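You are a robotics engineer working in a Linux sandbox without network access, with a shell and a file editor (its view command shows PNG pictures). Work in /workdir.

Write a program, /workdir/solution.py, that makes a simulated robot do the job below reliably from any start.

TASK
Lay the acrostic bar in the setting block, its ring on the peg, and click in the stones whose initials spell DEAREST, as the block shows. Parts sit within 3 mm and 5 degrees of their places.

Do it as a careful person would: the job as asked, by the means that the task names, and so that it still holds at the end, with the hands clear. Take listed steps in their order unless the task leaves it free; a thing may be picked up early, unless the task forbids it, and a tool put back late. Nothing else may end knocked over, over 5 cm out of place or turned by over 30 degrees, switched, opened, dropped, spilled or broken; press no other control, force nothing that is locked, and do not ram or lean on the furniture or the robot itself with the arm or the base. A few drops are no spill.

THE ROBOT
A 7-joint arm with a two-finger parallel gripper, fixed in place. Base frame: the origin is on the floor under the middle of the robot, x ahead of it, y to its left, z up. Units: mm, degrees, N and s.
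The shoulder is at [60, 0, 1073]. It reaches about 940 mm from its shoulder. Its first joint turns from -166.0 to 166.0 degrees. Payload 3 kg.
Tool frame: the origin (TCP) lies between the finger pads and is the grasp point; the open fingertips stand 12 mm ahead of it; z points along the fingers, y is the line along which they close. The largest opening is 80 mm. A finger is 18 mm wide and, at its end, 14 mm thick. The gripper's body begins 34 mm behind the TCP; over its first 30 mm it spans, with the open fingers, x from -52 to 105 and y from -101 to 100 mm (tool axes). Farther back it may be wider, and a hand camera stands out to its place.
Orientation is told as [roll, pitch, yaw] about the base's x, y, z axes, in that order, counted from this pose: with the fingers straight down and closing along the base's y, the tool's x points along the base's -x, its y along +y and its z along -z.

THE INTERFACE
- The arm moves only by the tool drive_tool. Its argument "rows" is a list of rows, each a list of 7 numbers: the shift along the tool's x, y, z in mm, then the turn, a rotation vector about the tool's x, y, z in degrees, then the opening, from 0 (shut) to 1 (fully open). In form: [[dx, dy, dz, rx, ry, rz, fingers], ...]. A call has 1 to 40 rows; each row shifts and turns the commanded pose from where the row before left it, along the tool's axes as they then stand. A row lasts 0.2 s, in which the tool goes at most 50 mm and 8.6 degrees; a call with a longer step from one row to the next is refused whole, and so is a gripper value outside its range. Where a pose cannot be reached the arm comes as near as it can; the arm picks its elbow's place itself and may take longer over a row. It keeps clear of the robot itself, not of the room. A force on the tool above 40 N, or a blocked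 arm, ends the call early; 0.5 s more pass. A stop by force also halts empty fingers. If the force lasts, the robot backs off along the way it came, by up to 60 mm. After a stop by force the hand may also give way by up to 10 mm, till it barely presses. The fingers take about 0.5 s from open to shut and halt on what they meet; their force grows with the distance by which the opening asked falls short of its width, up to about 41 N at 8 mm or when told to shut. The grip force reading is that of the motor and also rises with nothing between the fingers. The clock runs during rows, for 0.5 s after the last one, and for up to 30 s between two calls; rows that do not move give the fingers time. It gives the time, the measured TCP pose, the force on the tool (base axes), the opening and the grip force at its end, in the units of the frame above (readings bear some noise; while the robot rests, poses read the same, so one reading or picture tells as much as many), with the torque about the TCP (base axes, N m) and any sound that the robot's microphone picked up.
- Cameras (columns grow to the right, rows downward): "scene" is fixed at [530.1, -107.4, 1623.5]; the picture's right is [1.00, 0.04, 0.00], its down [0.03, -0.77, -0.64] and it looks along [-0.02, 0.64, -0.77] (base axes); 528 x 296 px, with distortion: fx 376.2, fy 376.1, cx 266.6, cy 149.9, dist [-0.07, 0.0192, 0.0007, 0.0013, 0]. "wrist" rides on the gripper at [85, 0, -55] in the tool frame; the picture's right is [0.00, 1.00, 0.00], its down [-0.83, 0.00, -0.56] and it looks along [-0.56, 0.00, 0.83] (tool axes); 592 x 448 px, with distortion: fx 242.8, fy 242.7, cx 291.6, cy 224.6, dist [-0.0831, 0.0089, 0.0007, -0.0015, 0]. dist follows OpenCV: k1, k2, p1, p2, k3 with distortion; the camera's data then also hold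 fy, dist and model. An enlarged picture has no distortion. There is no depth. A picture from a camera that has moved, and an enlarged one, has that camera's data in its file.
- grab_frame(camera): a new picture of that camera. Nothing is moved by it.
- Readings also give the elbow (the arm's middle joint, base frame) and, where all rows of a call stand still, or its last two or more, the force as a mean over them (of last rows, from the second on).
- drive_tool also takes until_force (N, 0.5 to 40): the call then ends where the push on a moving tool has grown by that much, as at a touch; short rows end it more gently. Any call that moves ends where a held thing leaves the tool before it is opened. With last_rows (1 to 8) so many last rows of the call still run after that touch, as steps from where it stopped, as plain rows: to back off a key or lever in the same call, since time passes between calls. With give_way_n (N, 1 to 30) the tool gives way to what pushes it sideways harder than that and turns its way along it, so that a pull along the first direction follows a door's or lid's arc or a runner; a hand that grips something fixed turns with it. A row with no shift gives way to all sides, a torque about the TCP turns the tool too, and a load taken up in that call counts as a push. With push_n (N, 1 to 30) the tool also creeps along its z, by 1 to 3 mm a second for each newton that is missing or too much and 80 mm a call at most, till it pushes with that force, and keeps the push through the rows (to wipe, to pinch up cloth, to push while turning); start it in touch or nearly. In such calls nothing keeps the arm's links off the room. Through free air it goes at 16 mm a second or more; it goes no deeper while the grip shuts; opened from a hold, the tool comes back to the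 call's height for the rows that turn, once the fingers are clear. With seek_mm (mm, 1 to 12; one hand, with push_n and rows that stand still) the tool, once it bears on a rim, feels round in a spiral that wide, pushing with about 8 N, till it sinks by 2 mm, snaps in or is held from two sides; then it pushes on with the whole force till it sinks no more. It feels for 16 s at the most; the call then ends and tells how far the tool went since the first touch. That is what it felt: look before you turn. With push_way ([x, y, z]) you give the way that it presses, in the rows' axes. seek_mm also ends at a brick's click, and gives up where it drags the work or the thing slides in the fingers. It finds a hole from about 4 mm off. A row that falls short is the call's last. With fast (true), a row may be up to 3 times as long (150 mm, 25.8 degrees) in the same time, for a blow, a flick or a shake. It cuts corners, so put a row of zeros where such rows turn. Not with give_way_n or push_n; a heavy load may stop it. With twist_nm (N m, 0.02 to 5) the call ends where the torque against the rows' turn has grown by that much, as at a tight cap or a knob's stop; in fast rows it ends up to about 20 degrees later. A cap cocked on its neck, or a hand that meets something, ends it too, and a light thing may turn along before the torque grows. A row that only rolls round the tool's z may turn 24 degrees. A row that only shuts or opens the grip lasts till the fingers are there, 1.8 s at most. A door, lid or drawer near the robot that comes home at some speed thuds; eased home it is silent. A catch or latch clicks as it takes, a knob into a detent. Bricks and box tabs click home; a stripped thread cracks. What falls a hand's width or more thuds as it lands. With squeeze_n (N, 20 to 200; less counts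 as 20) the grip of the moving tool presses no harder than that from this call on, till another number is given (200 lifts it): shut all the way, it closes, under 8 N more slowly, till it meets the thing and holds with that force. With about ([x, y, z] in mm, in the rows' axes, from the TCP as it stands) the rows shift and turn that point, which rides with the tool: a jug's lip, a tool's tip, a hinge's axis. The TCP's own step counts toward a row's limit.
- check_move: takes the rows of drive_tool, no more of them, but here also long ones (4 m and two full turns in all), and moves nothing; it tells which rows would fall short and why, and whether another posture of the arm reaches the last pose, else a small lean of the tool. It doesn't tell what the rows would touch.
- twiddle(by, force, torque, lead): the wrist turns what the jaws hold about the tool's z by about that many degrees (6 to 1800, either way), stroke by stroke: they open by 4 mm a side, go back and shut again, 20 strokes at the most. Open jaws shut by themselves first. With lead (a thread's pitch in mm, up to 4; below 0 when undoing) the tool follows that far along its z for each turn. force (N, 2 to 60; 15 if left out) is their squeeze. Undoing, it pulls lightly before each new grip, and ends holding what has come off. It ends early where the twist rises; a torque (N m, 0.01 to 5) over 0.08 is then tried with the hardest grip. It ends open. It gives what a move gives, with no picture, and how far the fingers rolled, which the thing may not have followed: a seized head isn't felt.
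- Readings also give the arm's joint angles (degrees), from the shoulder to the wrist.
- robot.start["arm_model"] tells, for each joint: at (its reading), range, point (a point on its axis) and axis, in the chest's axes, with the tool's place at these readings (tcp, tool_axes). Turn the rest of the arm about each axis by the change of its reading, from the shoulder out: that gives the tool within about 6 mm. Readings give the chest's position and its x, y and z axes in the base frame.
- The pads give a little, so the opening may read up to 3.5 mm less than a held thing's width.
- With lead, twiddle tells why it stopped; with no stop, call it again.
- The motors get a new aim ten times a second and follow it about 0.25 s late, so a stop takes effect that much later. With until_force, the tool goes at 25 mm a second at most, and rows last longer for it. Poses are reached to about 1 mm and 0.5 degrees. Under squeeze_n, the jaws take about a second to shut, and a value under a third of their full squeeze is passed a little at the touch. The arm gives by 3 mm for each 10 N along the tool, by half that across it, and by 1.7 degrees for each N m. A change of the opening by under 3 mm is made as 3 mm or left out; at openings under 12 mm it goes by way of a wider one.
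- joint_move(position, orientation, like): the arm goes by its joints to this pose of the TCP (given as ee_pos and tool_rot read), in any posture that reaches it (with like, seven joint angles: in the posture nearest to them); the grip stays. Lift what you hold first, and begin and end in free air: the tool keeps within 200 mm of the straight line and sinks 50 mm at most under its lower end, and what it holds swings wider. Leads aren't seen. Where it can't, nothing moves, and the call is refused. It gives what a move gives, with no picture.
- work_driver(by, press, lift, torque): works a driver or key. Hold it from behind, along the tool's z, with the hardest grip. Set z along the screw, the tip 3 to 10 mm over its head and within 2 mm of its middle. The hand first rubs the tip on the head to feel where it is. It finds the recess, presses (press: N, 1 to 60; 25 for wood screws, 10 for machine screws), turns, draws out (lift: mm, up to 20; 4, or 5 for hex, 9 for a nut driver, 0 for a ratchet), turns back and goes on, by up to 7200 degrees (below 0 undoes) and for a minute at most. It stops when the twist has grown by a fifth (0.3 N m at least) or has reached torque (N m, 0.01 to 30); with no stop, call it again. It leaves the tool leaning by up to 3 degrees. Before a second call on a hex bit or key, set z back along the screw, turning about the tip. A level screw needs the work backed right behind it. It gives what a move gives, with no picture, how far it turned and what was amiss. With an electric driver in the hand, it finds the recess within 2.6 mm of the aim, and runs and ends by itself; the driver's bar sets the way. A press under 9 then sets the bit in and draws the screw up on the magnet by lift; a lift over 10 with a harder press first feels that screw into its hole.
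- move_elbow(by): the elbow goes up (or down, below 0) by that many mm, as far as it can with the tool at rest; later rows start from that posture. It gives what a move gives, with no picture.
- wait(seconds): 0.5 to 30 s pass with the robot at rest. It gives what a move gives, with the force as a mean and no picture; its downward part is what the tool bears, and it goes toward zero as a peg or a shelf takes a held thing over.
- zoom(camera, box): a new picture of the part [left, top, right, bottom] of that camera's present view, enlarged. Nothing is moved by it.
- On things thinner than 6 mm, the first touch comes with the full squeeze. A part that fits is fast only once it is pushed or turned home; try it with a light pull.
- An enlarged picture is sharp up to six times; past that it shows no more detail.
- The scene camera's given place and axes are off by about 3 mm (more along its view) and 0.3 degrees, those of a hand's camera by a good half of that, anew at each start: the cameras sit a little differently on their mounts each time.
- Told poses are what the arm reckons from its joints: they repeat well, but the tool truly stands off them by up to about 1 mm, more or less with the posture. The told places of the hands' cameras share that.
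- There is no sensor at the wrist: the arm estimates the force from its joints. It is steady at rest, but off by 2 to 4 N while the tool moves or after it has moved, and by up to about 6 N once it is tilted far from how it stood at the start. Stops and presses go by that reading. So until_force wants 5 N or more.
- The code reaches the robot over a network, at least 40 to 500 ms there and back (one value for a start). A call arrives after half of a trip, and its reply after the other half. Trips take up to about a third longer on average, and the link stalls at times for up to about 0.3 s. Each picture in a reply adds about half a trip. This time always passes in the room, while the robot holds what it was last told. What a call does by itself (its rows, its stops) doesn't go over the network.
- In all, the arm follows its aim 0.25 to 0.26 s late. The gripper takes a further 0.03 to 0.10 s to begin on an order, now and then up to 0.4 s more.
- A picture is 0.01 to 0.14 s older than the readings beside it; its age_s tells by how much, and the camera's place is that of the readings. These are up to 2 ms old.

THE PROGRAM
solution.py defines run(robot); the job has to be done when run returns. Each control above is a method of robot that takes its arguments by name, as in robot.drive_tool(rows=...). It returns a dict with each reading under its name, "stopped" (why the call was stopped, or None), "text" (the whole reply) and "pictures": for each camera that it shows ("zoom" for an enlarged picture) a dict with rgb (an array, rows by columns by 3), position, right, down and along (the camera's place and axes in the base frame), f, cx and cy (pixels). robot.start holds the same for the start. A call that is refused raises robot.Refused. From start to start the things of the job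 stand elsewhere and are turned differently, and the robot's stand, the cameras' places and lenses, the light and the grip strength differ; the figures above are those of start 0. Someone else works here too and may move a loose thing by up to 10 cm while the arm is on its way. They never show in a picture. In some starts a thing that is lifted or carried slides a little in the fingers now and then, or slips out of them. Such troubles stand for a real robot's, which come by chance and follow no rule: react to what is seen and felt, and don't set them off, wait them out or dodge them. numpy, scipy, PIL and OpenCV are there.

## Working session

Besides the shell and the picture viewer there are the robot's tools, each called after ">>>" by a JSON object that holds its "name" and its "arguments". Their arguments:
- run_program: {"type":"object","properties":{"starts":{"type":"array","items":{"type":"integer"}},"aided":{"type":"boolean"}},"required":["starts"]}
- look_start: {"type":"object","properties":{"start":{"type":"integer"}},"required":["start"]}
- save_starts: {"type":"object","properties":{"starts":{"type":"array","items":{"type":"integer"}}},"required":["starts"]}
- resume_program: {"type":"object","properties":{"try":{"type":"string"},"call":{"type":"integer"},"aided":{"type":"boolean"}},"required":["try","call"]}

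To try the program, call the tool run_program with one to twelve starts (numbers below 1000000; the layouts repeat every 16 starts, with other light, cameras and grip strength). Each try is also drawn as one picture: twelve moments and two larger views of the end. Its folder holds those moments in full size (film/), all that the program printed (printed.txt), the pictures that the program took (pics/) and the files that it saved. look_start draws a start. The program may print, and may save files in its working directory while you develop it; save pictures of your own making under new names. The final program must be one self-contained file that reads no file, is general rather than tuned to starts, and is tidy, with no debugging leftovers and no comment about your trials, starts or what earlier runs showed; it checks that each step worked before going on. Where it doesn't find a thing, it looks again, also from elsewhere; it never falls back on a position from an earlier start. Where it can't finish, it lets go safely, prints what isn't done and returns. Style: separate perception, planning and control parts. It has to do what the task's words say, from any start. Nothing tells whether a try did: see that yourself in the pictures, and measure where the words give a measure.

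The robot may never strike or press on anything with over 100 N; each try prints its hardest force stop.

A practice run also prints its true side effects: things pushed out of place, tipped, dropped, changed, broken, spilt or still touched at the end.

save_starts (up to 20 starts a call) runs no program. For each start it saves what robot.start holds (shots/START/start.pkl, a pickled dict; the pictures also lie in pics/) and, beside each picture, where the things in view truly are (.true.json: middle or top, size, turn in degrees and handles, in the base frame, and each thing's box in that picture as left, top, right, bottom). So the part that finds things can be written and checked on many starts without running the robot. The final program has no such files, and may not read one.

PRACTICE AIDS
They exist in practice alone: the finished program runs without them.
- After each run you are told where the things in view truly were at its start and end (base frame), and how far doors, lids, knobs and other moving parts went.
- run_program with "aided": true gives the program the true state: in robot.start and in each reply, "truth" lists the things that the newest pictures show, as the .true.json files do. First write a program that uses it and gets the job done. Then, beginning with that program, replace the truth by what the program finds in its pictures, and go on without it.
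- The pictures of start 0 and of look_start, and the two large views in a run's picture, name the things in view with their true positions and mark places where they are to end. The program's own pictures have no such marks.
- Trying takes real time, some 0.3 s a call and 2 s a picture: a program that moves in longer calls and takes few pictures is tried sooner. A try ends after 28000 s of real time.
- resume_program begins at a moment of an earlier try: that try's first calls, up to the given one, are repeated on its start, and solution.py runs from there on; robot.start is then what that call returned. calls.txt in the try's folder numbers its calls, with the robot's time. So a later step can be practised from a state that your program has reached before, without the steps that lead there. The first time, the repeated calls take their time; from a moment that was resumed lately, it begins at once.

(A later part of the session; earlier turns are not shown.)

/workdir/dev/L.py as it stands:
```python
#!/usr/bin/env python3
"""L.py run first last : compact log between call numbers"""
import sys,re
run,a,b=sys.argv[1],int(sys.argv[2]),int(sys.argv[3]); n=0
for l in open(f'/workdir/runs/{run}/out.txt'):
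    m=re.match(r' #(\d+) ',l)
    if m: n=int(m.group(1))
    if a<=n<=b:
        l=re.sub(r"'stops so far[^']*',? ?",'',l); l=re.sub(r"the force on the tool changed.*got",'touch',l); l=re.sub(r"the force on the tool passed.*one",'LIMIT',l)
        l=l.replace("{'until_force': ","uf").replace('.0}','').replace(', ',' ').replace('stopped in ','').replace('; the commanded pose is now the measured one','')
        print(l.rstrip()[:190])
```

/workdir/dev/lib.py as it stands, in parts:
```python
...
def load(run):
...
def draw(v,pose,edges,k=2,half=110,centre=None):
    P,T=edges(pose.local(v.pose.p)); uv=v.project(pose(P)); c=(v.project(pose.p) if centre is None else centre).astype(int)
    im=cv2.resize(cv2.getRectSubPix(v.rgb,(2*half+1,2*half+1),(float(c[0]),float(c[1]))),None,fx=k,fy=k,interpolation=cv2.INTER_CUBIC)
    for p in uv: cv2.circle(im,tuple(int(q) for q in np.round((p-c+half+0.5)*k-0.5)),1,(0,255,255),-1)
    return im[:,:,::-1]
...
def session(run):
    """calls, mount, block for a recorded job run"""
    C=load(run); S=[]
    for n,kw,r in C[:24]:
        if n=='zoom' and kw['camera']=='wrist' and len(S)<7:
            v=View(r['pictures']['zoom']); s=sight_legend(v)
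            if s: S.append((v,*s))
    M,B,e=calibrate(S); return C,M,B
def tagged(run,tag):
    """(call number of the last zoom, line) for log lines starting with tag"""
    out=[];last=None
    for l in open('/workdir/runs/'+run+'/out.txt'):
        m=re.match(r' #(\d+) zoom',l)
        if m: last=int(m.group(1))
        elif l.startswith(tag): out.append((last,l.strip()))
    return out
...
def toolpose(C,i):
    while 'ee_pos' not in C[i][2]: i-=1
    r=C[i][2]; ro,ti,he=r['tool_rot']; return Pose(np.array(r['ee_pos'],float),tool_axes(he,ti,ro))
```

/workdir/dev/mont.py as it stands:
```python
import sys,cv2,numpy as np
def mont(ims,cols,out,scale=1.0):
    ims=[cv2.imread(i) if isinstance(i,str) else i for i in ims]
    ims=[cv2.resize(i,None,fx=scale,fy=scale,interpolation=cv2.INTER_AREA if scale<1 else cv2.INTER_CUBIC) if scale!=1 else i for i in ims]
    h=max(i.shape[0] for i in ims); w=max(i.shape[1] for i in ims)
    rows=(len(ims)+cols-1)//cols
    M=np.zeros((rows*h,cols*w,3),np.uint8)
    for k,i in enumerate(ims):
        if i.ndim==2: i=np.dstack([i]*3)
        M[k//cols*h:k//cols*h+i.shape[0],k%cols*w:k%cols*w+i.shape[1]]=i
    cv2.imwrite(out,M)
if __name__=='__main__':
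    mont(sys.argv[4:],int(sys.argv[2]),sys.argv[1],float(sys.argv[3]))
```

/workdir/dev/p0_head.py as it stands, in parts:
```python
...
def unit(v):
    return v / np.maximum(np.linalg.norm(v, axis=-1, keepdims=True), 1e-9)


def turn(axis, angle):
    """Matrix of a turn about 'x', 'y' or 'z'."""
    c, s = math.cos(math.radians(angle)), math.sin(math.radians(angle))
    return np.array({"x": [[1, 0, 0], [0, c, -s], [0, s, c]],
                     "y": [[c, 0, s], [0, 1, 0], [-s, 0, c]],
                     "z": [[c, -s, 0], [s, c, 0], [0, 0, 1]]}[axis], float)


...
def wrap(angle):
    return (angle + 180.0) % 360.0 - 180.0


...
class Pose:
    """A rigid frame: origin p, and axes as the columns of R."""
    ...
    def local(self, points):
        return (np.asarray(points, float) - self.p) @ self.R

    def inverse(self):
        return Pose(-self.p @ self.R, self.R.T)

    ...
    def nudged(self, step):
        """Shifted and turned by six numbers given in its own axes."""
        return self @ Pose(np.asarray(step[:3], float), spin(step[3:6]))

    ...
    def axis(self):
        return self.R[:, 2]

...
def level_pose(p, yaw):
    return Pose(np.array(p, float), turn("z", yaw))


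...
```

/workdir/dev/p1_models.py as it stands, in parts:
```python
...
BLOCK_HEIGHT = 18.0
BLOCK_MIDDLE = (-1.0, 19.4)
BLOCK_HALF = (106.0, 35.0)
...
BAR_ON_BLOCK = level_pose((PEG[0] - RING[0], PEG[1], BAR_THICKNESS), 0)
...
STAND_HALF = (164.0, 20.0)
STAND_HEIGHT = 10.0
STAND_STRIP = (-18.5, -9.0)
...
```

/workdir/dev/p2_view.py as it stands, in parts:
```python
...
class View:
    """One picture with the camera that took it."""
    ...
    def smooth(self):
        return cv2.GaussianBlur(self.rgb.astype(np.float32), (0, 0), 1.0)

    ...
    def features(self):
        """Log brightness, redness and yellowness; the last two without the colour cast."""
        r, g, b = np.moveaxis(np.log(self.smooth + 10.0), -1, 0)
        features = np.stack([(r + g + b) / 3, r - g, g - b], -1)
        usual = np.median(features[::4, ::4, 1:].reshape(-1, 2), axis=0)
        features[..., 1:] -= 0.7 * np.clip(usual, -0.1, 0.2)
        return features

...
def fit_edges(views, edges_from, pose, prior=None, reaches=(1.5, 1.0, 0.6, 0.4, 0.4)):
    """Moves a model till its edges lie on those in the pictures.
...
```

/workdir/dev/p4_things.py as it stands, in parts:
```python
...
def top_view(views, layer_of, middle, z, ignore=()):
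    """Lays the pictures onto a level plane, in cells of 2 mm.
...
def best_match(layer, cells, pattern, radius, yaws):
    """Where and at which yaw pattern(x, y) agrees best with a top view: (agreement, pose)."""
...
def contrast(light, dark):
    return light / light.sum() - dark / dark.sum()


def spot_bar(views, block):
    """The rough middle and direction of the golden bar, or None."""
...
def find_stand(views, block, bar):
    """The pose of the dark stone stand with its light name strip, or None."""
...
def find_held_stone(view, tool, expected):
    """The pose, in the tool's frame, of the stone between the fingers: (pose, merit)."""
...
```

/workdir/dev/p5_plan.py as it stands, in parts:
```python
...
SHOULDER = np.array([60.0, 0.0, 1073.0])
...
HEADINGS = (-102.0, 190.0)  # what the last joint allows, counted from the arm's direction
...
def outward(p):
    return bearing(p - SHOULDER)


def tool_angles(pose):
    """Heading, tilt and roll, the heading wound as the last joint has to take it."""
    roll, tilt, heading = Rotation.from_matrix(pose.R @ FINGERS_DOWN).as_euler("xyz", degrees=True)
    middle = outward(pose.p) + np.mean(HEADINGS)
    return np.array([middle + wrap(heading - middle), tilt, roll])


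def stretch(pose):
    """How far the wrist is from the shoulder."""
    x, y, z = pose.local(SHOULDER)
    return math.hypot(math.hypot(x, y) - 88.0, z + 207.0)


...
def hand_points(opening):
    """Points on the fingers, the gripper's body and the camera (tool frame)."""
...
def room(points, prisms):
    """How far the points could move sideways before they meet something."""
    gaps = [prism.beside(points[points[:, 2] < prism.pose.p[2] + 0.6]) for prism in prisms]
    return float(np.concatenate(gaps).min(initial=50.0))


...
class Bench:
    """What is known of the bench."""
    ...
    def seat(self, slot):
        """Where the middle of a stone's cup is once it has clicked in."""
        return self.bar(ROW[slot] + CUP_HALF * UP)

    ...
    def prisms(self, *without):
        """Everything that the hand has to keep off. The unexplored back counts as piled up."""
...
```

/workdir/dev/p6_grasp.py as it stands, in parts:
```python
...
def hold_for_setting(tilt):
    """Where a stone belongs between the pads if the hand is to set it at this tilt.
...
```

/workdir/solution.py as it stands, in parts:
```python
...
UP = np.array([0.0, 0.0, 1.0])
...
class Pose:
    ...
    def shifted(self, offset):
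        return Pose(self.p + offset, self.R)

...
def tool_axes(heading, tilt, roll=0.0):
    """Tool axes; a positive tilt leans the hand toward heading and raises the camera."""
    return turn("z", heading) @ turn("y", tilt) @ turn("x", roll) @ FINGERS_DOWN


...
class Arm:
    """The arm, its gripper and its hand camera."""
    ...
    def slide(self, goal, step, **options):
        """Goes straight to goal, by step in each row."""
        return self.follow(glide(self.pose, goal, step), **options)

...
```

```bash
cd /workdir/dev; ./L.py 011_start183 100 130 | cut -c1-150; ./L.py 011_start183 452 470; grep '^survey' ../runs/011_start183/out.txt | grep -o '.\{30\}$'
```

```text
 #100 4  [576.6 478.7 833.7] [0.0 11.9 -177.5] w 59.8 0.1 F [0.2 -1.0 0.5] t 148.2
 #101 zoom
measure [577.14 475.82 770.4] 0.99 -109.36 0.46 coral ('coral' [579.0 476.0 774.0] 0 -44.0)
 #102 13  [582.5 473.4 833.0] [-0.2 5.0 102.3] w 59.8 0.0 F [-1.1 0.3 0.3] t 151.9
 #103 zoom
measure [577.96 480.01 770.55] 3.89 -60.44 0.51 coral ('coral' [579.0 476.0 774.0] 0 -44.0)
 #104 12  [692.8 451.0 834.2] [0.1 12.1 175.6] w 59.8 0.0 F [0.1 0.0 1.2] t 155.4
 #105 zoom
measure [695.84 450.21 770.19] 0.07 12.05 0.74 emerald ('emera' [696.0 450.0 769.0] 0 -50.0)
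 #106 2  [711.8 510.3 832.9] [0.1 11.9 177.7] w 59.8 0.0 F [0.3 -1.6 1.3] t 157.1
 #107 zoom
measure [721.63 516.39 770.24] 0.26 50.45 0.75 emerald ('emera' [721.0 516.0 769.0] 0 -60.0)
 #108 4  [777.8 415.4 834.9] [-0.1 12.0 170.1] w 59.8 0.1 F [0.8 0.1 0.6] t 158.9
 #109 zoom
measure [828.21 441.6 770.2] 0.24 5.46 0.77 ruby ('ruby ' [828.0 441.0 769.0] 0 -159.0)
 #110 12  [492.2 707.1 833.5] [0.4 12.0 -161.7] w 59.8 0.1 F [0.1 -0.5 0.1] t 162.4
 #111 zoom
measure [520.53 750.94 770.23] 0.4 45.84 0.72 amethyst ('ameth' [520.0 751.0 769.0] 0 -47.0)
 #112 4  [387.6 731.0 834.3] [-0.1 12.3 -154.4] w 59.8 0.1 F [1.1 0.2 -0.3] t 164.3
 #113 zoom
measure [391.67 733.46 770.26] 1.4 -152.99 0.7005384 sapphire ('sapph' [391.0 733.0 769.0] 0 19.0)
 #114 4  [414.6 764.4 958.6] [-0.5 14.7 -135.0] w 79.7 0.1 F [0.8 -0.8 0.2] t 166.3
 #115 zoom
 #116 zoom
 #117 5  [542.2 662.7 959.8] [0.1 14.9 -134.8] w 79.7 0.1 F [-0.7 1.2 -0.5] t 168.3
 #118 zoom
 #119 zoom
 #120 5  [663.1 541.3 960.5] [0.2 14.9 -135.2] w 79.7 0.1 F [-0.3 0.9 -0.4] t 170.2
 #121 zoom
 #122 zoom
 #123 5  [781.6 419.8 958.7] [-0.3 15.3 -135.3] w 79.7 0.1 F [-0.4 -0.7 0.6] t 172.2
 #124 zoom
 #125 zoom
survey [('sapphire' [-242.0 -62.0]) ('amethyst' [-163.0 43.0]) (None [-40.0 -115.0]) (None [-108.0 -111.0]) ('emerald' [173.0 -45.0]) (None [72.0 -108
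 #126 21  [722.2 365.9 833.9] [-0.2 5.3 89.0] w 59.8 0.1 F [-0.2 1.3 0.4] t 179.3
 #127 zoom
measure [735.44 384.14 769.48] 123.83 -135.11 0.122289464 diamond ('topaz' [671.0 352.0 768.0] 90 -63.0)
 #128 21  [695.5 356.7 834.1] [0.0 25.1 -150.6] w 59.8 0.1 F [2.1 -0.2 -0.5] t 184.8
 #129 zoom
measure [710.59 357.69 769.48] 177.83 97.1 0.029496638 None ('topaz' [671.0 352.0 768.0] 90 -63.0)
 #130 8  [774.2 359.6 929.2] [0.1 9.7 169.1] w 59.8 0.0 F [0.4 0.5 0.3] t 187.5
 #452 4 uf8 [517.2 747.7 782.7] [0.0 40.2 -140.0] w 22.9 0.0 F [-0.3 -0.4 0.1] t 824.8
 #453 2  [516.8 748.0 782.8] [-0.4 40.1 -140.2] w 13.3 25.6 F [-0.4 0.0 -0.9] t 826.0
 #454 11  [611.4 639.1 824.5] [0.0 40.0 -174.9] w 13.3 25.9 F [0.0 -0.2 -0.4] t 828.8
 #455 2 uf8 [611.4 638.6 813.3] [0.0 40.0 -174.8] w 13.3 26.0 F [0.7 -1.5 0.2] t 829.9
 #456 zoom
held [-3.97 -0.26 12.48] [-4.54 0.0 11.82] 0.24 0.69
bar local [0.01 0.05 -0.01] 0.52 [185.2 40.0 0.0] 688.32
 #457 2 uf8 [611.1 639.3 808.2] [0.0 40.0 -174.8] w 13.3 26.1 F [0.3 -0.5 0.1] t 831.2
 #458 1 uf8 [610.6 638.3 808.0] [0.0 40.0 -174.8] w 13.3 25.6 F [0.3 -1.1 -0.5] t 832.0
 #459 11 uf8 [610.4 639.0 803.3] [-0.2 40.3 -174.9] w 13.3 25.7 F [-0.3 -2.3 0.5] t 834.4 ["row 9: touch"]
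entered [-0.19 0.26 1.92]
 #460 24 uf19 [609.9 639.1 799.7] [-0.4 40.6 -175.0] w 13.7 26.0 F [0.0 -2.6 0.4] t 838.8 ['row 19: LIMIT']
 #461 31 uf27 [609.6 639.4 799.6] [-0.6 41.0 -175.1] w 13.7 26.4 F [-0.3 -2.0 0.0] t 841.6 ['row 11: LIMIT']
 #462 36 uf33 [610.1 640.2 799.4] [-0.7 41.6 -175.2] w 13.7 26.5 F [-2.7 -5.2 2.8] t 845.7 ['row 18: LIMIT']
 #463 2  [609.9 640.1 799.5] [-0.8 41.6 -175.2] w 18.7 0.1 F [-0.3 -2.0 -0.6] t 847.3 []
 #464 4  [610.2 640.4 823.1] [-0.8 41.6 -175.2] w 18.7 0.0 F [1.5 -3.4 -0.5] t 848.7 []
 #465 zoom
set? [-0.47 1.55 0.57] 0.56 0.71 ('ameth' [615.0 640.0 789.0] 0 -78.0)
 #466 4  [615.9 641.5 820.0] [-0.2 30.0 -159.9] w 0.0 20.6 F [0.9 -1.1 -0.1] t 850.4 []
 #467 1 uf8 [616.3 639.9 818.5] [0.3 30.0 -159.8] w 0.0 20.1 F [-0.3 -0.9 -0.7] t 851.2 []
 #468 1 uf8 [616.3 640.0 818.5] [0.2 30.0 -159.8] w 0.0 20.3 F [-0.4 -0.7 -0.7] t 852.1 []
 #469 1 uf8 [616.1 641.2 819.6] [-0.2 29.7 -159.5] w 0.0 20.3 F [0.9 -0.8 0.4] t 852.9 []
 #470 7 uf8 [616.6 640.8 812.8] [-0.3 30.3 -160.0] w 0.0 20.6 F [0.0 -0.6 4.9] t 854.9 []
1.0])] [314.28, 619.8, 771.31]
42.0])] [524.59, 523.2, 771.3]
```

```bash
cd /workdir/dev; ./L.py 011_start179 36 40; ./L.py 011_start179 161 164; ./L.py 011_start179 212 224;  grep -B3 -A3 'left the tool' ../runs/011_start181/out.txt | grep -v SETBACK | cut -c1-130
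```

```text
 #36 1 uf8 [627.2 478.9 792.0] [-0.6 0.0 -43.9] w 36.0 0.0 F [-1.0 0.4 0.4] t 52.8
 #37 3 uf8 [627.2 479.8 784.9] [-0.2 -0.5 -43.4] w 36.0 0.1 F [-1.7 -0.2 -0.2] t 54.2
 #38 2  [627.2 479.7 784.8] [-0.2 -0.5 -43.5] w 23.4 43.5 F [-1.6 0.4 -0.4] t 55.6
 #39 7  [626.8 480.3 817.2] [-0.2 -0.5 -43.5] w 0.0 33.9 F [0.2 0.0 -1.5] t 57.0 ['row 4: the held thing left the tool']
SETBACK stopped on the way: row 4: the held thing left the tool
 #40 40  [825.6 342.7 954.9] [0.0 14.5 -141.1] w 80.0 0.0 F [-0.1 0.2 0.0] t 66.2
 #161 11  [716.2 536.0 824.6] [-0.1 29.9 170.6] w 13.0 44.4 F [-1.2 1.6 -0.1] t 279.0 []
 #162 3 uf8 [716.3 535.9 811.6] [0.0 29.9 170.1] w 13.0 44.3 F [-0.1 2.3 -0.8] t 280.4 []
 #163 zoom
held [-4.62 0.17 11.09] [-4.64 0.0 11.05] -16.55 0.45
place [754.92 300.46 781.51] [158.3 30.0 0.0]
 #164 10  [755.3 300.5 824.5] [-0.3 29.8 158.3] w 13.0 43.5 F [-1.7 2.4 -1.0] t 284.0 []
 #212 zoom
measure [522.28 579.99 769.44] 0.06 -57.22 0.76 topaz ('topaz' [522.0 582.0 769.0] 0 177.0)
 #213 3 uf8 [520.2 580.8 798.2] [0.0 29.9 -179.7] w 23.4 0.1 F [-0.2 1.5 -0.1] t 378.5 []
 #214 2 uf8 [521.4 580.1 791.9] [0.0 29.9 179.7] w 23.4 0.2 F [-0.9 1.3 1.1] t 379.7 []
 #215 1 uf8 [520.5 579.3 791.0] [-0.1 29.9 -179.7] w 23.4 0.2 F [-0.5 2.0 1.2] t 380.7 []
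 #216 1 uf8 [520.5 580.7 791.1] [0.0 29.9 179.8] w 23.4 0.2 F [-0.6 1.1 0.7] t 381.7 []
 #217 4 uf8 [520.5 579.3 781.4] [0.0 29.9 179.8] w 23.4 0.1 F [-1.0 2.2 1.2] t 383.3 []
 #218 2  [520.6 579.2 781.5] [0.0 29.9 179.8] w 12.8 43.8 F [-1.0 2.2 1.4] t 385.1 []
 #219 12  [654.7 535.4 825.4] [-0.3 30.0 174.6] w 0.0 30.4 F [0.0 0.9 0.3] t 387.9 ['row 10: the held thing left the tool']
SETBACK stopped on the way: row 10: the held thing left the tool
 #220 14  [648.6 523.5 833.1] [0.3 4.9 101.8] w 60.2 0.1 F [-0.4 1.8 0.5] t 391.5 []
 #221 zoom
measure [656.9 543.48 786.57] 119.71 127.97 0.19793168 None ('ameth' [685.0 569.0 788.0] 0 -158.0)
 #222 21  [634.9 516.2 833.7] [0.4 25.2 -137.7] w 60.2 0.1 F [0.1 0.7 0.1] t 397.6 []
 #223 zoom
measure [662.65 545.02 787.0] 133.75 -74.59 0.1851709 None ('ameth' [685.0 569.0 788.0] 0 -158.0)
 #224 8  [695.0 524.2 928.3] [-0.1 9.9 -178.2] w 60.2 0.1 F [-0.5 0.8 -1.0] t 401.1 []
 #64 1 {'until_force': 8.0} [301.8, 543.6, 790.2] [-0.3, 5.1, -170.5] w 22.6 0.0 F [-0.1, 1.0, -1.5] t 96.2 
 #65 5 {'until_force': 8.0} [301.6, 542.7, 779.2] [0.2, 4.9, -169.9] w 22.6 0.1 F [-0.6, 3.0, 0.4] t 97.9 
 #66 2  [301.4, 542.6, 780.0] [0.2, 4.9, -169.9] w 13.2 37.5 F [0.2, 2.8, 0.7] t 99.3 
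 #67 13  [546.4, 495.3, 820.3] [-0.2, 4.8, 155.3] w 0.0 28.5 F [-1.4, 1.8, 0.1] t 103.0 ['stopped in row 13: the held thing left t
 #68 6  [544.4, 495.3, 833.3] [0.0, 12.2, -174.4] w 60.0 0.0 F [0.1, 2.9, -0.6] t 104.9 
 #69 zoom
measure [557.62, 489.92, 792.62] 90.12 -22.3 0.68 diamond ('diamo', [557.0, 491.0, 792.0], 90, -113.0)
--
 #127 2 {'until_force': 8.0} [613.2, 271.8, 789.8] [-0.3, 5.1, -150.1] w 22.9 0.1 F [2.2, 3.5, -0.2] t 199.6 
 #128 5 {'until_force': 8.0} [612.6, 271.5, 780.3] [0.1, 4.8, -150.1] w 22.9 0.0 F [-0.2, 2.5, -0.6] t 201.3 
 #129 2  [612.6, 271.5, 780.2] [0.1, 4.8, -150.1] w 13.4 37.2 F [0.0, 2.7, -0.6] t 202.7 
 #130 14  [601.9, 332.8, 821.2] [0.1, 5.0, -169.1] w 0.0 29.1 F [-1.7, 2.0, -1.4] t 205.0 ['stopped in row 8: the held thing left 
 #131 4  [599.9, 333.9, 833.8] [-0.1, 12.1, 171.3] w 59.9 0.1 F [0.0, 0.6, -1.4] t 206.5 
 #132 zoom
measure [598.27, 335.01, 780.18] 74.14 138.32 0.13878919 topaz ('ameth', [625.0, 278.0, 769.0], 177, 48.0)
--
 #209 1 {'until_force': 8.0} [727.0, 251.2, 790.1] [0.1, 5.2, 140.1] w 22.9 0.1 F [1.5, 0.6, -0.4] t 341.7 
 #210 5 {'until_force': 8.0} [727.1, 250.2, 779.1] [0.1, 5.2, 140.1] w 22.9 0.1 F [-0.7, 3.5, -1.3] t 343.5 
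 #211 2  [727.1, 250.1, 779.2] [-0.3, 4.9, 140.1] w 13.7 36.6 F [0.2, 0.3, -1.9] t 344.8 
 #212 12  [716.2, 267.9, 821.4] [-0.2, 5.0, 140.9] w 0.0 28.4 F [-0.1, 2.5, -1.0] t 347.0 ['stopped in row 6: the held thing left 
 #213 5  [714.6, 267.5, 834.1] [0.0, 11.9, 162.2] w 59.9 0.1 F [-2.3, 0.8, 0.5] t 348.9 
 #214 zoom
measure [731.76, 254.43, 769.54] 148.1 178.57 0.38 None ('ruby ', [732.0, 255.0, 768.0], 40, 150.0)
```

```bash
cd /workdir/dev; python3 - <<'EOF'
from lib import *
C=load('011_start183')
for i in (459,460,461):
    print(np.round(C[i][1]['rows'][0],2)); print('\n'.join(l for l in C[i][2]['text'].split('\n') if not l.startswith(('chest','elbow','joints allow','t:','width','grasp')))); print({k:v for k,v in C[i][2].items() if k not in ('text','truth','pictures')}.keys())
C=load('011_start189')
for i in (128,129):
    print(np.round(C[i][1]['rows'][0],2)); print('\n'.join(l for l in C[i][2]['text'].split('\n') if not l.startswith(('chest','elbow','joints allow','t:','width','grasp'))))
EOF
sed -n '459,463p' ../runs/011_start183/calls.txt | cut -c1-300
```

```text
[-0.96 -0.04  1.16 -0.    0.    0.    0.  ]
ee_pos: [610.4, 639.0, 803.3]
tool_rot: [-0.2, 40.3, -174.9]
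wrist_force: [-0.3, -2.3, 0.5]
moment: [-0.01, -0.13, 0.09]
joint angles: [59.9, 68.4, -13.8, 59.6, -36.3, 31.5, -99.6]
stopped in row 9: the force on the tool changed by as much as was asked; the commanded pose now lies on the row's line, as far along as the tool got
dict_keys(['stopped', 't', 'ee_pos', 'tool_rot', 'wrist_force', 'moment', 'width', 'grasp_force', 'joint angles', 'elbow', "joints allow a turn about the tool's z of", 'chest position', 'chest axes', 'stopped in row 9'])
[-0.69  0.08  0.68 -0.    0.    0.    0.  ]
ee_pos: [609.9, 639.1, 799.7]
tool_rot: [-0.4, 40.6, -175.0]
wrist_force: [0.0, -2.6, 0.4]
moment: [0.01, -0.01, 0.1]
joint angles: [60.1, 68.9, -14.0, 59.3, -36.7, 31.3, -98.8]
stops so far: 1, the hardest at 40 N
stopped in row 19: the force on the tool passed its limit at 40 N (the readings are from after the stop); the commanded pose is now the measured one
dict_keys(['stopped', 't', 'ee_pos', 'tool_rot', 'wrist_force', 'moment', 'width', 'grasp_force', 'joint angles', 'elbow', "joints allow a turn about the tool's z of", 'chest position', 'chest axes', 'stops so far', 'stopped in row 19'])
[-0.7   0.09  0.69 -0.    0.    0.    0.  ]
ee_pos: [609.6, 639.4, 799.6]
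tool_rot: [-0.6, 41.0, -175.1]
wrist_force: [-0.3, -2.0, 0.0]
moment: [0.04, -0.11, 0.09]
joint angles: [60.3, 68.8, -14.4, 59.7, -37.2, 30.7, -98.2]
stops so far: 2, the hardest at 40 N
stopped in row 11: the force on the tool passed its limit at 40 N (the readings are from after the stop); the commanded pose is now the measured one
dict_keys(['stopped', 't', 'ee_pos', 'tool_rot', 'wrist_force', 'moment', 'width', 'grasp_force', 'joint angles', 'elbow', "joints allow a turn about the tool's z of", 'chest position', 'chest axes', 'stops so far', 'stopped in row 11'])
[-0.1   0.12  0.97 -0.    0.   -0.    0.  ]
ee_pos: [524.9, 588.7, 797.8]
tool_rot: [-0.2, 4.7, 150.0]
wrist_force: [0.4, -1.1, 3.6]
moment: [0.1, -0.08, -0.05]
joint angles: [40.9, 57.8, 16.7, 71.9, -23.7, 52.7, -85.4]
stopped in row 17: the force on the tool changed by as much as was asked; the commanded pose now lies on the row's line, as far along as the tool got
[-0.1   0.12  0.99  0.    0.   -0.    0.  ]
ee_pos: [525.3, 589.2, 797.8]
tool_rot: [0.2, 4.9, 150.0]
wrist_force: [0.1, -0.9, 2.4]
moment: [0.01, -0.02, -0.01]
joint angles: [41.2, 58.2, 16.6, 71.1, -23.8, 53.6, -85.5]
stops so far: 1, the hardest at 40 N
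stopped in row 5: the force on the tool passed its limit at 40 N (the readings are from after the stop); the commanded pose is now the measured one
459 834.4 s drive_tool
460 838.8 s drive_tool
461 841.6 s drive_tool
462 845.7 s drive_tool
463 847.3 s drive_tool
```

```bash
cd /workdir/dev; cat > b2.py <<'EOF'
from lib import *
E=[]
for run in ('011_start179','011_start181','011_start189','011_start184','011_start191'):
    C=load(run); cmd=toolpose(C,0); prev=None
    for i,(n,kw,r) in enumerate(C):
        if n!='drive_tool': continue
        start=cmd; path=[cmd]
        for row in kw['rows']: cmd=cmd.nudged(np.array(row[:6])); path.append(cmd)
        m=toolpose(C,i)
        if r['stopped']:
            if 'now the measured' in r['stopped']: cmd=m
            else:
                d=unit(path[-1].p-start.p); cmd=Pose(start.p+d*((m.p-start.p)@d),path[len(path)//2].R)
            prev=None; continue
        e=m.p-cmd.p; er=Rotation.from_matrix(m.R@cmd.R.T).as_rotvec(degrees=True); L=np.linalg.norm(cmd.p-start.p)
        o=turn('z',outward(m.p))
        E.append((*(e@o),*(er@o),L,*(prev if prev is not None else [np.nan]*3),*(unit(cmd.p-start.p)@o),'until_force' in kw)); prev=e@o
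        if run=='011_start179' and 136<=i<=148: print(i,(e@o).round(2),(er@o).round(2),((cmd.p-start.p)@o).round(1))
E=np.array(E)
for lo,hi in ((0,0.01),(0.01,3),(3,12),(12,40),(40,1000)):
    s=E[(E[:,6]>=lo)&(E[:,6]<hi)]; ok=~np.isnan(s[:,7])
    print(lo,hi,len(s),'mean',s[:,:3].mean(0).round(2),'sd',s[:,:3].std(0).round(2),'rot sd',s[:,3:6].std(0).round(2),'corr prev',[round(np.corrcoef(s[ok,k],s[ok,7+k])[0,1],2) for k in range(3)],'diff sd',(s[ok,:3]-s[ok,7:10]).std(0).round(2))
EOF
python3 b2.py
```

```text
136 [-1.38  0.48 -1.21] [-0.19 -0.23  0.02] [  0.8   4.6 -15.1]
138 [-1.09 -0.26 -1.39] [ 0.1  -0.41 -0.28] [  0.2  -0.8 -19.3]
139 [-0.5  -0.53 -1.17] [ 0.26 -0.15 -0.08] [-0.3  0.7 -6.8]
140 [-1.47 -0.42 -1.25] [-0.09 -0.06  0.22] [-0.5  0.3 -0.2]
141 [-1.13 -0.79 -0.93] [ 0.15 -0.32 -0.08] [ 1.  -0.1  0.1]
142 [-1.13 -0.38 -1.41] [-0.09 -0.06 -0.18] [ -0.4   0.3 -10.3]
143 [-1.2  -0.45 -1.31] [-0.09 -0.06 -0.18] [0. 0. 0.]
144 [-1.09 -0.92  0.4 ] [-0.   -0.32 -0.26] [200.1  -9.7  44.1]
145 [-0.99 -0.4   0.08] [-0.05 -0.58  0.21] [ -0.3  -0.1 -14.5]
147 [-1.21 -0.75  0.18] [-0.19 -0.25  0.18] [-0.3  0.2 -4.9]
0 0.01 102 mean [ 0.01 -0.43 -0.22] sd [0.69 0.88 0.59] rot sd [0.17 0.2  0.18] corr prev [np.float64(0.95), np.float64(0.98), np.float64(0.84)] diff sd [0.21 0.16 0.41]
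0.01 3 75 mean [ 0.01 -0.54 -0.37] sd [0.75 0.86 0.7 ] rot sd [0.18 0.19 0.17] corr prev [np.float64(0.86), np.float64(0.81), np.float64(0.77)] diff sd [0.41 0.52 0.48]
3 12 189 mean [-0.04 -0.41 -0.18] sd [0.7  0.87 0.77] rot sd [0.17 0.18 0.2 ] corr prev [np.float64(0.84), np.float64(0.89), np.float64(0.68)] diff sd [0.4  0.4  0.57]
12 40 195 mean [-0.12 -0.38 -0.18] sd [0.74 0.86 0.64] rot sd [0.17 0.18 0.18] corr prev [np.float64(0.8), np.float64(0.81), np.float64(0.73)] diff sd [0.46 0.55 0.47]
40 1000 192 mean [-0.14 -0.24 -0.07] sd [0.73 0.92 0.65] rot sd [0.18 0.18 0.18] corr prev [np.float64(0.61), np.float64(0.7), np.float64(0.63)] diff sd [0.62 0.69 0.55]
```

```bash
cd /workdir/dev; cat > b3.py <<'EOF'
from lib import *
for name,blk in (('L7',level_pose((606.2,604.7,778),-45.1)),('L3',level_pose((676,534,778),-45))):
  B=Bench(blk); B.bar=B.block@BAR_ON_BLOCK
  for slot,filled in ((1,{0}),(0,{1,2,3}),(6,{3,4,5}),(5,{6})):
    B.filled=filled; pr=B.prisms(B.bar)
    print(name,'slot',slot,filled,'radial',round(np.hypot(*(B.seat(slot)-SHOULDER)[:2])))
    for tilt in (22.5,25,27.5,30,32.5,35,40):
        held=hold_for_setting(tilt); row=[]
        for yaw in np.arange(0,360,2.5):
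            t=level_pose(B.seat(slot),B.bar.yaw+yaw)@held.inverse(); rel=tool_angles(t)[0]-outward(t.p)
            if stretch(t)<716 and HEADINGS[0]<rel<HEADINGS[1]:
                H=t(hand_points(19.0)); nf=len(H)-8*21-35
                row.append((round(rel),round(stretch(t)),round(room(H[:nf],pr),1),round(room(H[nf:],pr),1)))
        row=[r for r in sorted(row) if r[2]>0]
        print('   ',tilt,' '.join('%d:%d/%.1f/%.0f'%r for r in row[:1]+row[2:3]+row[4:5]+row[6:7]+row[9:10]))
EOF
python3 b3.py
```

```text
L7 slot 1 {0} radial 849
    22.5 
    25 
    27.5 129:715/1.1/46
    30 127:715/1.3/45
    32.5 124:715/1.5/44 129:709/0.4/50
    35 
    40 
L7 slot 0 {1, 2, 3} radial 852
    22.5 
    25 
    27.5 
    30 
    32.5 
    35 
    40 
L7 slot 6 {3, 4, 5} radial 846
    22.5 135:715/2.5/40 140:711/1.0/45
    25 130:715/3.2/37 135:710/2.1/42 140:706/0.6/47
    27.5 127:714/3.4/37 132:709/2.2/41 137:704/1.1/46
    30 125:714/3.7/36 130:708/2.4/40 135:702/1.3/45
    32.5 122:715/3.9/36 127:708/2.7/40 132:702/1.5/44 137:696/0.4/50
    35 122:713/1.3/-2 127:705/0.1/-1
    40 119:713/0.7/-4
L7 slot 5 {6} radial 845
    22.5 
    25 
    27.5 
    30 
    32.5 
    35 120:715/1.1/37
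    40 118:715/2.5/-2 123:707/1.4/8 128:698/0.3/17
L3 slot 1 {0} radial 845
    22.5 134:715/2.5/40 139:710/1.0/45
    25 129:715/3.2/37 134:710/2.1/42 139:706/0.6/47
    27.5 126:714/3.4/37 131:709/2.2/41 136:704/1.1/46
    30 124:715/3.7/36 129:708/2.4/40 134:702/1.3/45
    32.5 121:715/3.9/36 126:708/2.7/40 131:702/1.5/44 136:696/0.4/50
    35 121:713/1.3/36 126:706/0.1/37
    40 118:714/0.7/-2
L3 slot 0 {1, 2, 3} radial 845
    22.5 
    25 
    27.5 
    30 
    32.5 
    35 119:716/1.1/37
    40 119:712/2.0/3 124:703/0.9/12
L3 slot 6 {3, 4, 5} radial 855
    22.5 146:715/1.0/45
    25 139:716/2.6/39 144:712/1.5/44
    27.5 134:716/3.4/37 139:711/2.2/41 144:707/1.1/46
    30 131:715/3.7/36 136:709/2.4/40 141:705/1.3/45
    32.5 129:715/3.9/36 134:709/2.7/40 139:703/1.5/44 144:698/0.4/50
    35 126:715/1.6/-5 131:708/0.8/-2
    40 124:715/1.0/-6 129:707/0.4/-2
L3 slot 5 {6} radial 852
    22.5 
    25 
    27.5 
    30 
    32.5 127:713/0.7/36
    35 125:714/1.5/35 130:707/0.5/39
    40 122:714/2.9/-6 127:706/2.0/3 132:698/0.9/12
```

```bash
cd /workdir/dev; cat > e4.py <<'EOF'
def run(robot):
    arm = Arm(robot)
    for tilt, head in ((30,130),(0,-89)):
      arm.slide(Pose(np.array([650.,0,900]),tool_axes(head,tilt)),40)
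      for want in (700,708,711,713,715,717,719):
        g=Pose(np.array([600.,0,830]),tool_axes(head,tilt))
        while stretch(g)<want: g=g.shifted((0.2,0,0))
        arm.slide(g,30); arm.slide(g.shifted(-6*UP+(-1.2,0,0)),2); arm.slide(g,2)
        r=robot.drive_tool(rows=[[0,0,0,0,0,0,1]]*2)
        print(want,(arm.pose.p-g.p).round(1),(tool_angles(arm.pose)-tool_angles(g)).round(1),round(stretch(arm.pose),1),r['joint angles'][3],[l for l in r['text'].split('\n') if 'short' in l or 'reach' in l])
EOF
cat p[0-7]*.py e4.py > ../solution.py
```

```text
(no output)
```

>>> {"name": "run_program", "arguments": {"starts": [0], "aided": true}}

```text
start 0: the program ran to its end; ended at 80 s after 59 calls; force stops 0; side effects: none; picture: runs/012_start0/film.png
truly, at the start (base frame, mm): acrostic bar middle [558.0, 490.0, 774.0], turned -44.0 degrees; sapphire stone middle [367.0, 632.0, 769.0], turned 108.0 degrees; emerald stone middle [483.0, 613.0, 769.0], turned 119.0 degrees; ruby stone middle [695.0, 380.0, 769.0], turned 138.0 degrees; topaz stone middle [406.0, 702.0, 769.0], turned 84.0 degrees; diamond stone middle [720.0, 296.0, 769.0], turned 155.0 degrees; emerald stone middle [759.0, 426.0, 769.0], turned 170.0 degrees; amethyst stone middle [782.0, 345.0, 769.0], turned 49.0 degrees
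truly, at the end (base frame, mm): acrostic bar middle [558.0, 490.0, 774.0], turned -44.0 degrees; sapphire stone middle [367.0, 632.0, 769.0], turned 108.0 degrees; emerald stone middle [483.0, 613.0, 769.0], turned 119.0 degrees; ruby stone middle [695.0, 380.0, 769.0], turned 138.0 degrees; topaz stone middle [406.0, 702.0, 769.0], turned 84.0 degrees; emerald stone middle [759.0, 426.0, 769.0], turned 170.0 degrees; amethyst stone middle [782.0, 345.0, 769.0], turned 49.0 degrees; craft heat tool middle [1139.0, 247.0, 786.0], turned -45.0 degrees; flat glue brush middle [950.0, 405.0, 764.0], turned 118.0 degrees
truly, parts that move: heat tool switch slides from 0 (shut) to 10 (open) mm: 0 at the start, 0 to 0 on the way, 0 at the end
700 [-0.5  0.7 -0.2] [-0.2  0.4  0.1] 699.7 51.6 []
708 [0.3 0.4 0.8] [0.3 0.4 0.1] 707.7 45.7 []
711 [1.  0.7 0. ] [0.3 0.1 0.4] 712.6 40.8 []
713 [-0.  -0.4  0.6] [0.2 0.2 0.3] 713.2 40.0 []
715 [ 0.9  0.5 -0.5] [-0.4  0.3 -0.1] 715.9 36.5 []
717 [ 0.3 -0.  -0.6] [ 0.  -0.5  0. ] 718.2 30.3 []
719 [-0.6  1.  -0.1] [0.1 0.  0.1] 718.8 29.1 []
700 [49.7  0.8  4.3] [201.8  27.7  -0.4] 719.1 28.2 []
708 [39.7  0.5  4.3] [200.2  27.2  -0.5] 719.4 27.1 []
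711 [33.1  0.2  4. ] [197.9  26.9  -0.6] 719.0 26.4 []
713 [28.4  0.3  4.2] [195.8  26.4  -0.8] 719.0 28.5 []
715 [23.4  0.   4.7] [193.8  26.5  -0.8] 718.8 29.3 []
717 [17.7 -0.5  4.5] [190.9  25.9  -1. ] 718.9 30.7 []
719 [12.5 -0.6  4.3] [187.9  25.5  -1.2] 719.5 27.0 []
```

```bash
cd /workdir/dev; cat > b4.py <<'EOF'
from lib import *
run=sys.argv[1]
C,M,B=session(run)
i=tagged(run,'survey')[0][0]
Z=[k for k in range(i+1) if C[k][0]=='zoom'][-8:]
views=[View(C[k][2]['pictures']['zoom'],M) for k in Z]
bar=spot_bar(views,B)
def brightness(view):
    return np.clip(view.features[..., 0] - np.median(view.features[..., 0]), -0.8, 0.2)
z=B.p[2]-8
layer,cells=top_view(views,brightness,B.p,z,[(B.nudged((*BLOCK_MIDDLE,0,0,0,0)),BLOCK_HALF),(bar,(105.,12.))])
st=find_stand(views,B,bar); print(B.local(st.p),wrap(st.yaw-B.yaw))
im=np.clip((layer+0.8)*255,0,255).astype(np.uint8)[::-1]
rgb=np.dstack([top_view(views,lambda v:v.smooth[...,c].copy(),B.p,z)[0] for c in (2,1,0)]).astype(np.uint8)[::-1]
mont([im,rgb],2,'/workdir/tmp/m.png',1.5)
EOF
python3 b4.py 011_start183
```

```text
[-216.72401694 -196.17054739   -7.99962646] 178.46577059528732
```

View /workdir/tmp/m.png

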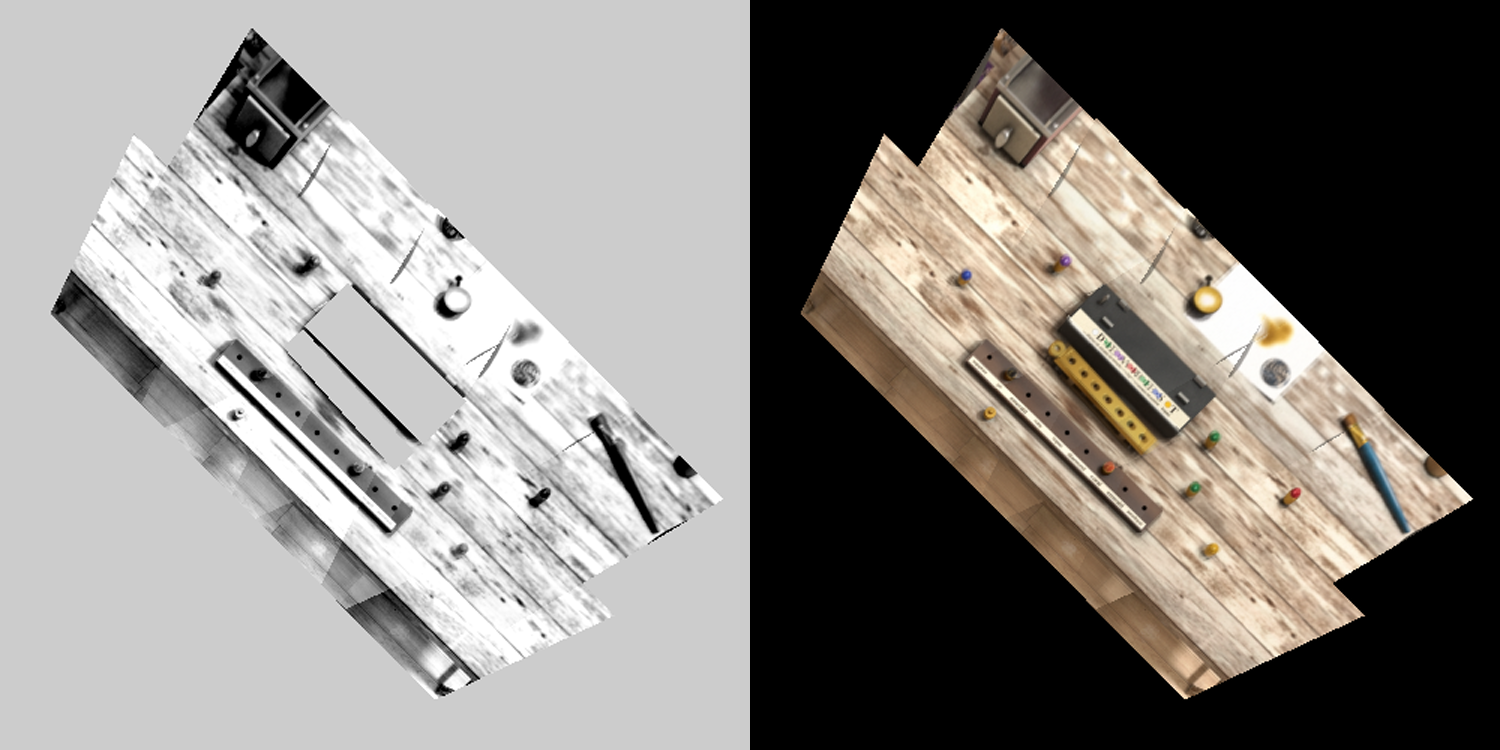

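```bash
cd /workdir/dev; cat > sub.py <<'EOF'
def sub(f,a,b):
    s=open('/workdir/dev/'+f).read(); assert s.count(a)==1,(f,a,s.count(a)); open('/workdir/dev/'+f,'w').write(s.replace(a,b))
def between(f,a,b,new):
    s=open('/workdir/dev/'+f).read(); i=s.index(a); j=s.index(b,i) if b else len(s); open('/workdir/dev/'+f,'w').write(s[:i]+new+s[j:])
EOF
python3 - <<'EOF'
from sub import *
between('p4_things.py','def find_stand','def gem_by_colour','''def find_stand(views, block, bar):
    """The pose of the dark stone stand with its light name strip, or None."""
    def pattern(x, y):
        along = abs(x) < STAND_HALF[0]
        strip = along & (y > STAND_STRIP[0]) & (y < STAND_STRIP[1])
        wood = along & (y > STAND_STRIP[1] + 1) & (y < STAND_HALF[1])
        behind = along & (y > STAND_HALF[1] + 6) & (y < STAND_HALF[1] + 20)
        ends = (abs(x) > STAND_HALF[0] + 2) & (abs(x) < STAND_HALF[0] + 14) & (abs(y) < STAND_HALF[1])
        return contrast(strip, wood) + contrast(behind, wood) + 0.5 * contrast(ends, wood)

    def brightness(view):
        return np.clip(view.features[..., 0] - np.median(view.features[..., 0]), -0.5, 0.2)

    z = block.p[2] - BLOCK_HEIGHT + STAND_HEIGHT
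    known = [(block.nudged((*BLOCK_MIDDLE, 0, 0, 0, 0)), BLOCK_HALF), (bar, (105.0, 12.0))]
    layer, cells = top_view(views, brightness, block.p, z, known)
    score, pose = best_match(layer, cells, pattern, 182, np.arange(0, 360, 2.0))
    pose, support = fit_edges(views, stand_edges, pose, lambda p: np.append(200 * p.axis[:2], 10 * (p.p[2] - z)),
                              (4.0, 3.0, 2.0, 1.5, 1.0))
    P('stand', block.local(pose.p), wrap(pose.yaw - block.yaw), score, support)  #D
    return level_pose(pose.p, pose.yaw) if score > 0.5 and support > 0.15 else None


''')
EOF
cat >> lib.py <<'EOF'
def P(*a): print(*[np.round(x, 2).tolist() if isinstance(x, np.ndarray) else round(x, 2) if isinstance(x, float) else x for x in a])
EOF
cat > b5.py <<'EOF'
from lib import *
for run in sorted(os.listdir('/workdir/runs')):
    if run<'009' or not os.path.exists(f'/workdir/runs/{run}/out.txt'): continue
    C,M,B=session(run); print(run,end=' ')
    for i,_ in tagged(run,'survey')[:2]:
        Z=[k for k in range(i+1) if C[k][0]=='zoom'][-8:]
        views=[View(C[k][2]['pictures']['zoom'],M) for k in Z]
        find_stand(views,B,spot_bar(views,B) or B@BAR_ON_BLOCK)
EOF
python3 b5.py
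cat ../runs/011_*/out.txt | grep '^held' | awk '{print $(NF-1),$NF}' | sort -k2 -n | tr '\n' ';'
python3 - <<'EOF'
from lib import *
C,M,B=session('011_start179'); ims=[]
for i,l in tagged('011_start179','held')[2:6]:
    v=View(C[i][2]['pictures']['zoom'],M); tool=toolpose(C,i); exp=hold_for_setting(30)
    seen,m=find_held_stone(v,tool,exp); print(l,m)
    ims+= [draw(v,tool@seen,stone_edges,2,100)]
mont(ims,4,'/workdir/tmp/m.png')
EOF
```

```text
009_start0 stand [-0.95, -123.15, -8.02] -0.0 0.96 0.63
010_start161 stand [-0.43, -123.02, -8.02] -0.08 1.13 0.6
010_start163 stand [-0.76, -122.82, -8.01] 0.05 1.07 0.61
010_start166 stand [-1.03, -122.4, -8.03] -0.02 1.14 0.59
010_start167 stand [-0.01, -115.34, -8.0] 0.77 1.14 0.63
010_start172 stand [-0.59, -122.69, -8.02] 0.08 1.22 0.59
010_start175 stand [-1.17, -122.43, -7.99] -0.12 1.04 0.52
011_start179 stand [-0.95, -123.39, -8.0] -0.3 1.03 0.35
stand [-1.99, -122.81, -8.01] -0.28 1.01 0.25
011_start181 stand [-1.1, -122.96, -8.03] -0.07 1.1 0.61
011_start183 stand [0.13, -115.28, -8.0] 0.81 1.02 0.61
stand [0.13, -115.32, -8.02] 0.84 1.14 0.38
011_start184 stand [-1.1, -122.97, -8.02] -0.01 1.12 0.58
011_start189 stand [-0.41, -122.87, -8.02] -0.06 1.14 0.62
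011_start191 stand [-0.26, -122.71, -8.01] 0.18 1.01 0.5
-0.5 0.41;-16.55 0.45;-0.66 0.47;0.23 0.47;0.57 0.51;-0.11 0.52;0.66 0.52;0.54 0.53;-0.41 0.54;0.03 0.54;0.15 0.54;0.22 0.54;0.66 0.54;0.69 0.54;0.79 0.54;-0.41 0.55;-0.3 0.56;0.12 0.56;0.22 0.56;0.43 0.56;0.6 0.56;0.73 0.56;0.43 0.58;0.02 0.6;-0.24 0.61;0.41 0.62;0.17 0.65;-0.11 0.66;-0.14 0.66;0.2 0.66;-0.44 0.67;0.04 0.67;0.97 0.68;0.11 0.69;0.12 0.69;0.24 0.69;0.8 0.69;0.82 0.69;0.0 0.7;0.27 0.7;0.09 0.72;0.14 0.72;held [-4.55, 0.4, 10.41] [-4.64, 0.0, 11.05] -0.14 0.66 0.6632679029022844
held [-4.15, 0.45, 11.1] [-4.64, 0.0, 11.05] 0.41 0.62 0.6153324101828572
held [-4.62, 0.17, 11.09] [-4.64, 0.0, 11.05] -16.55 0.45 0.44796017325904264
held [-4.26, 0.17, 10.92] [-4.64, 0.0, 11.05] 0.12 0.69 0.6854769432747124
```

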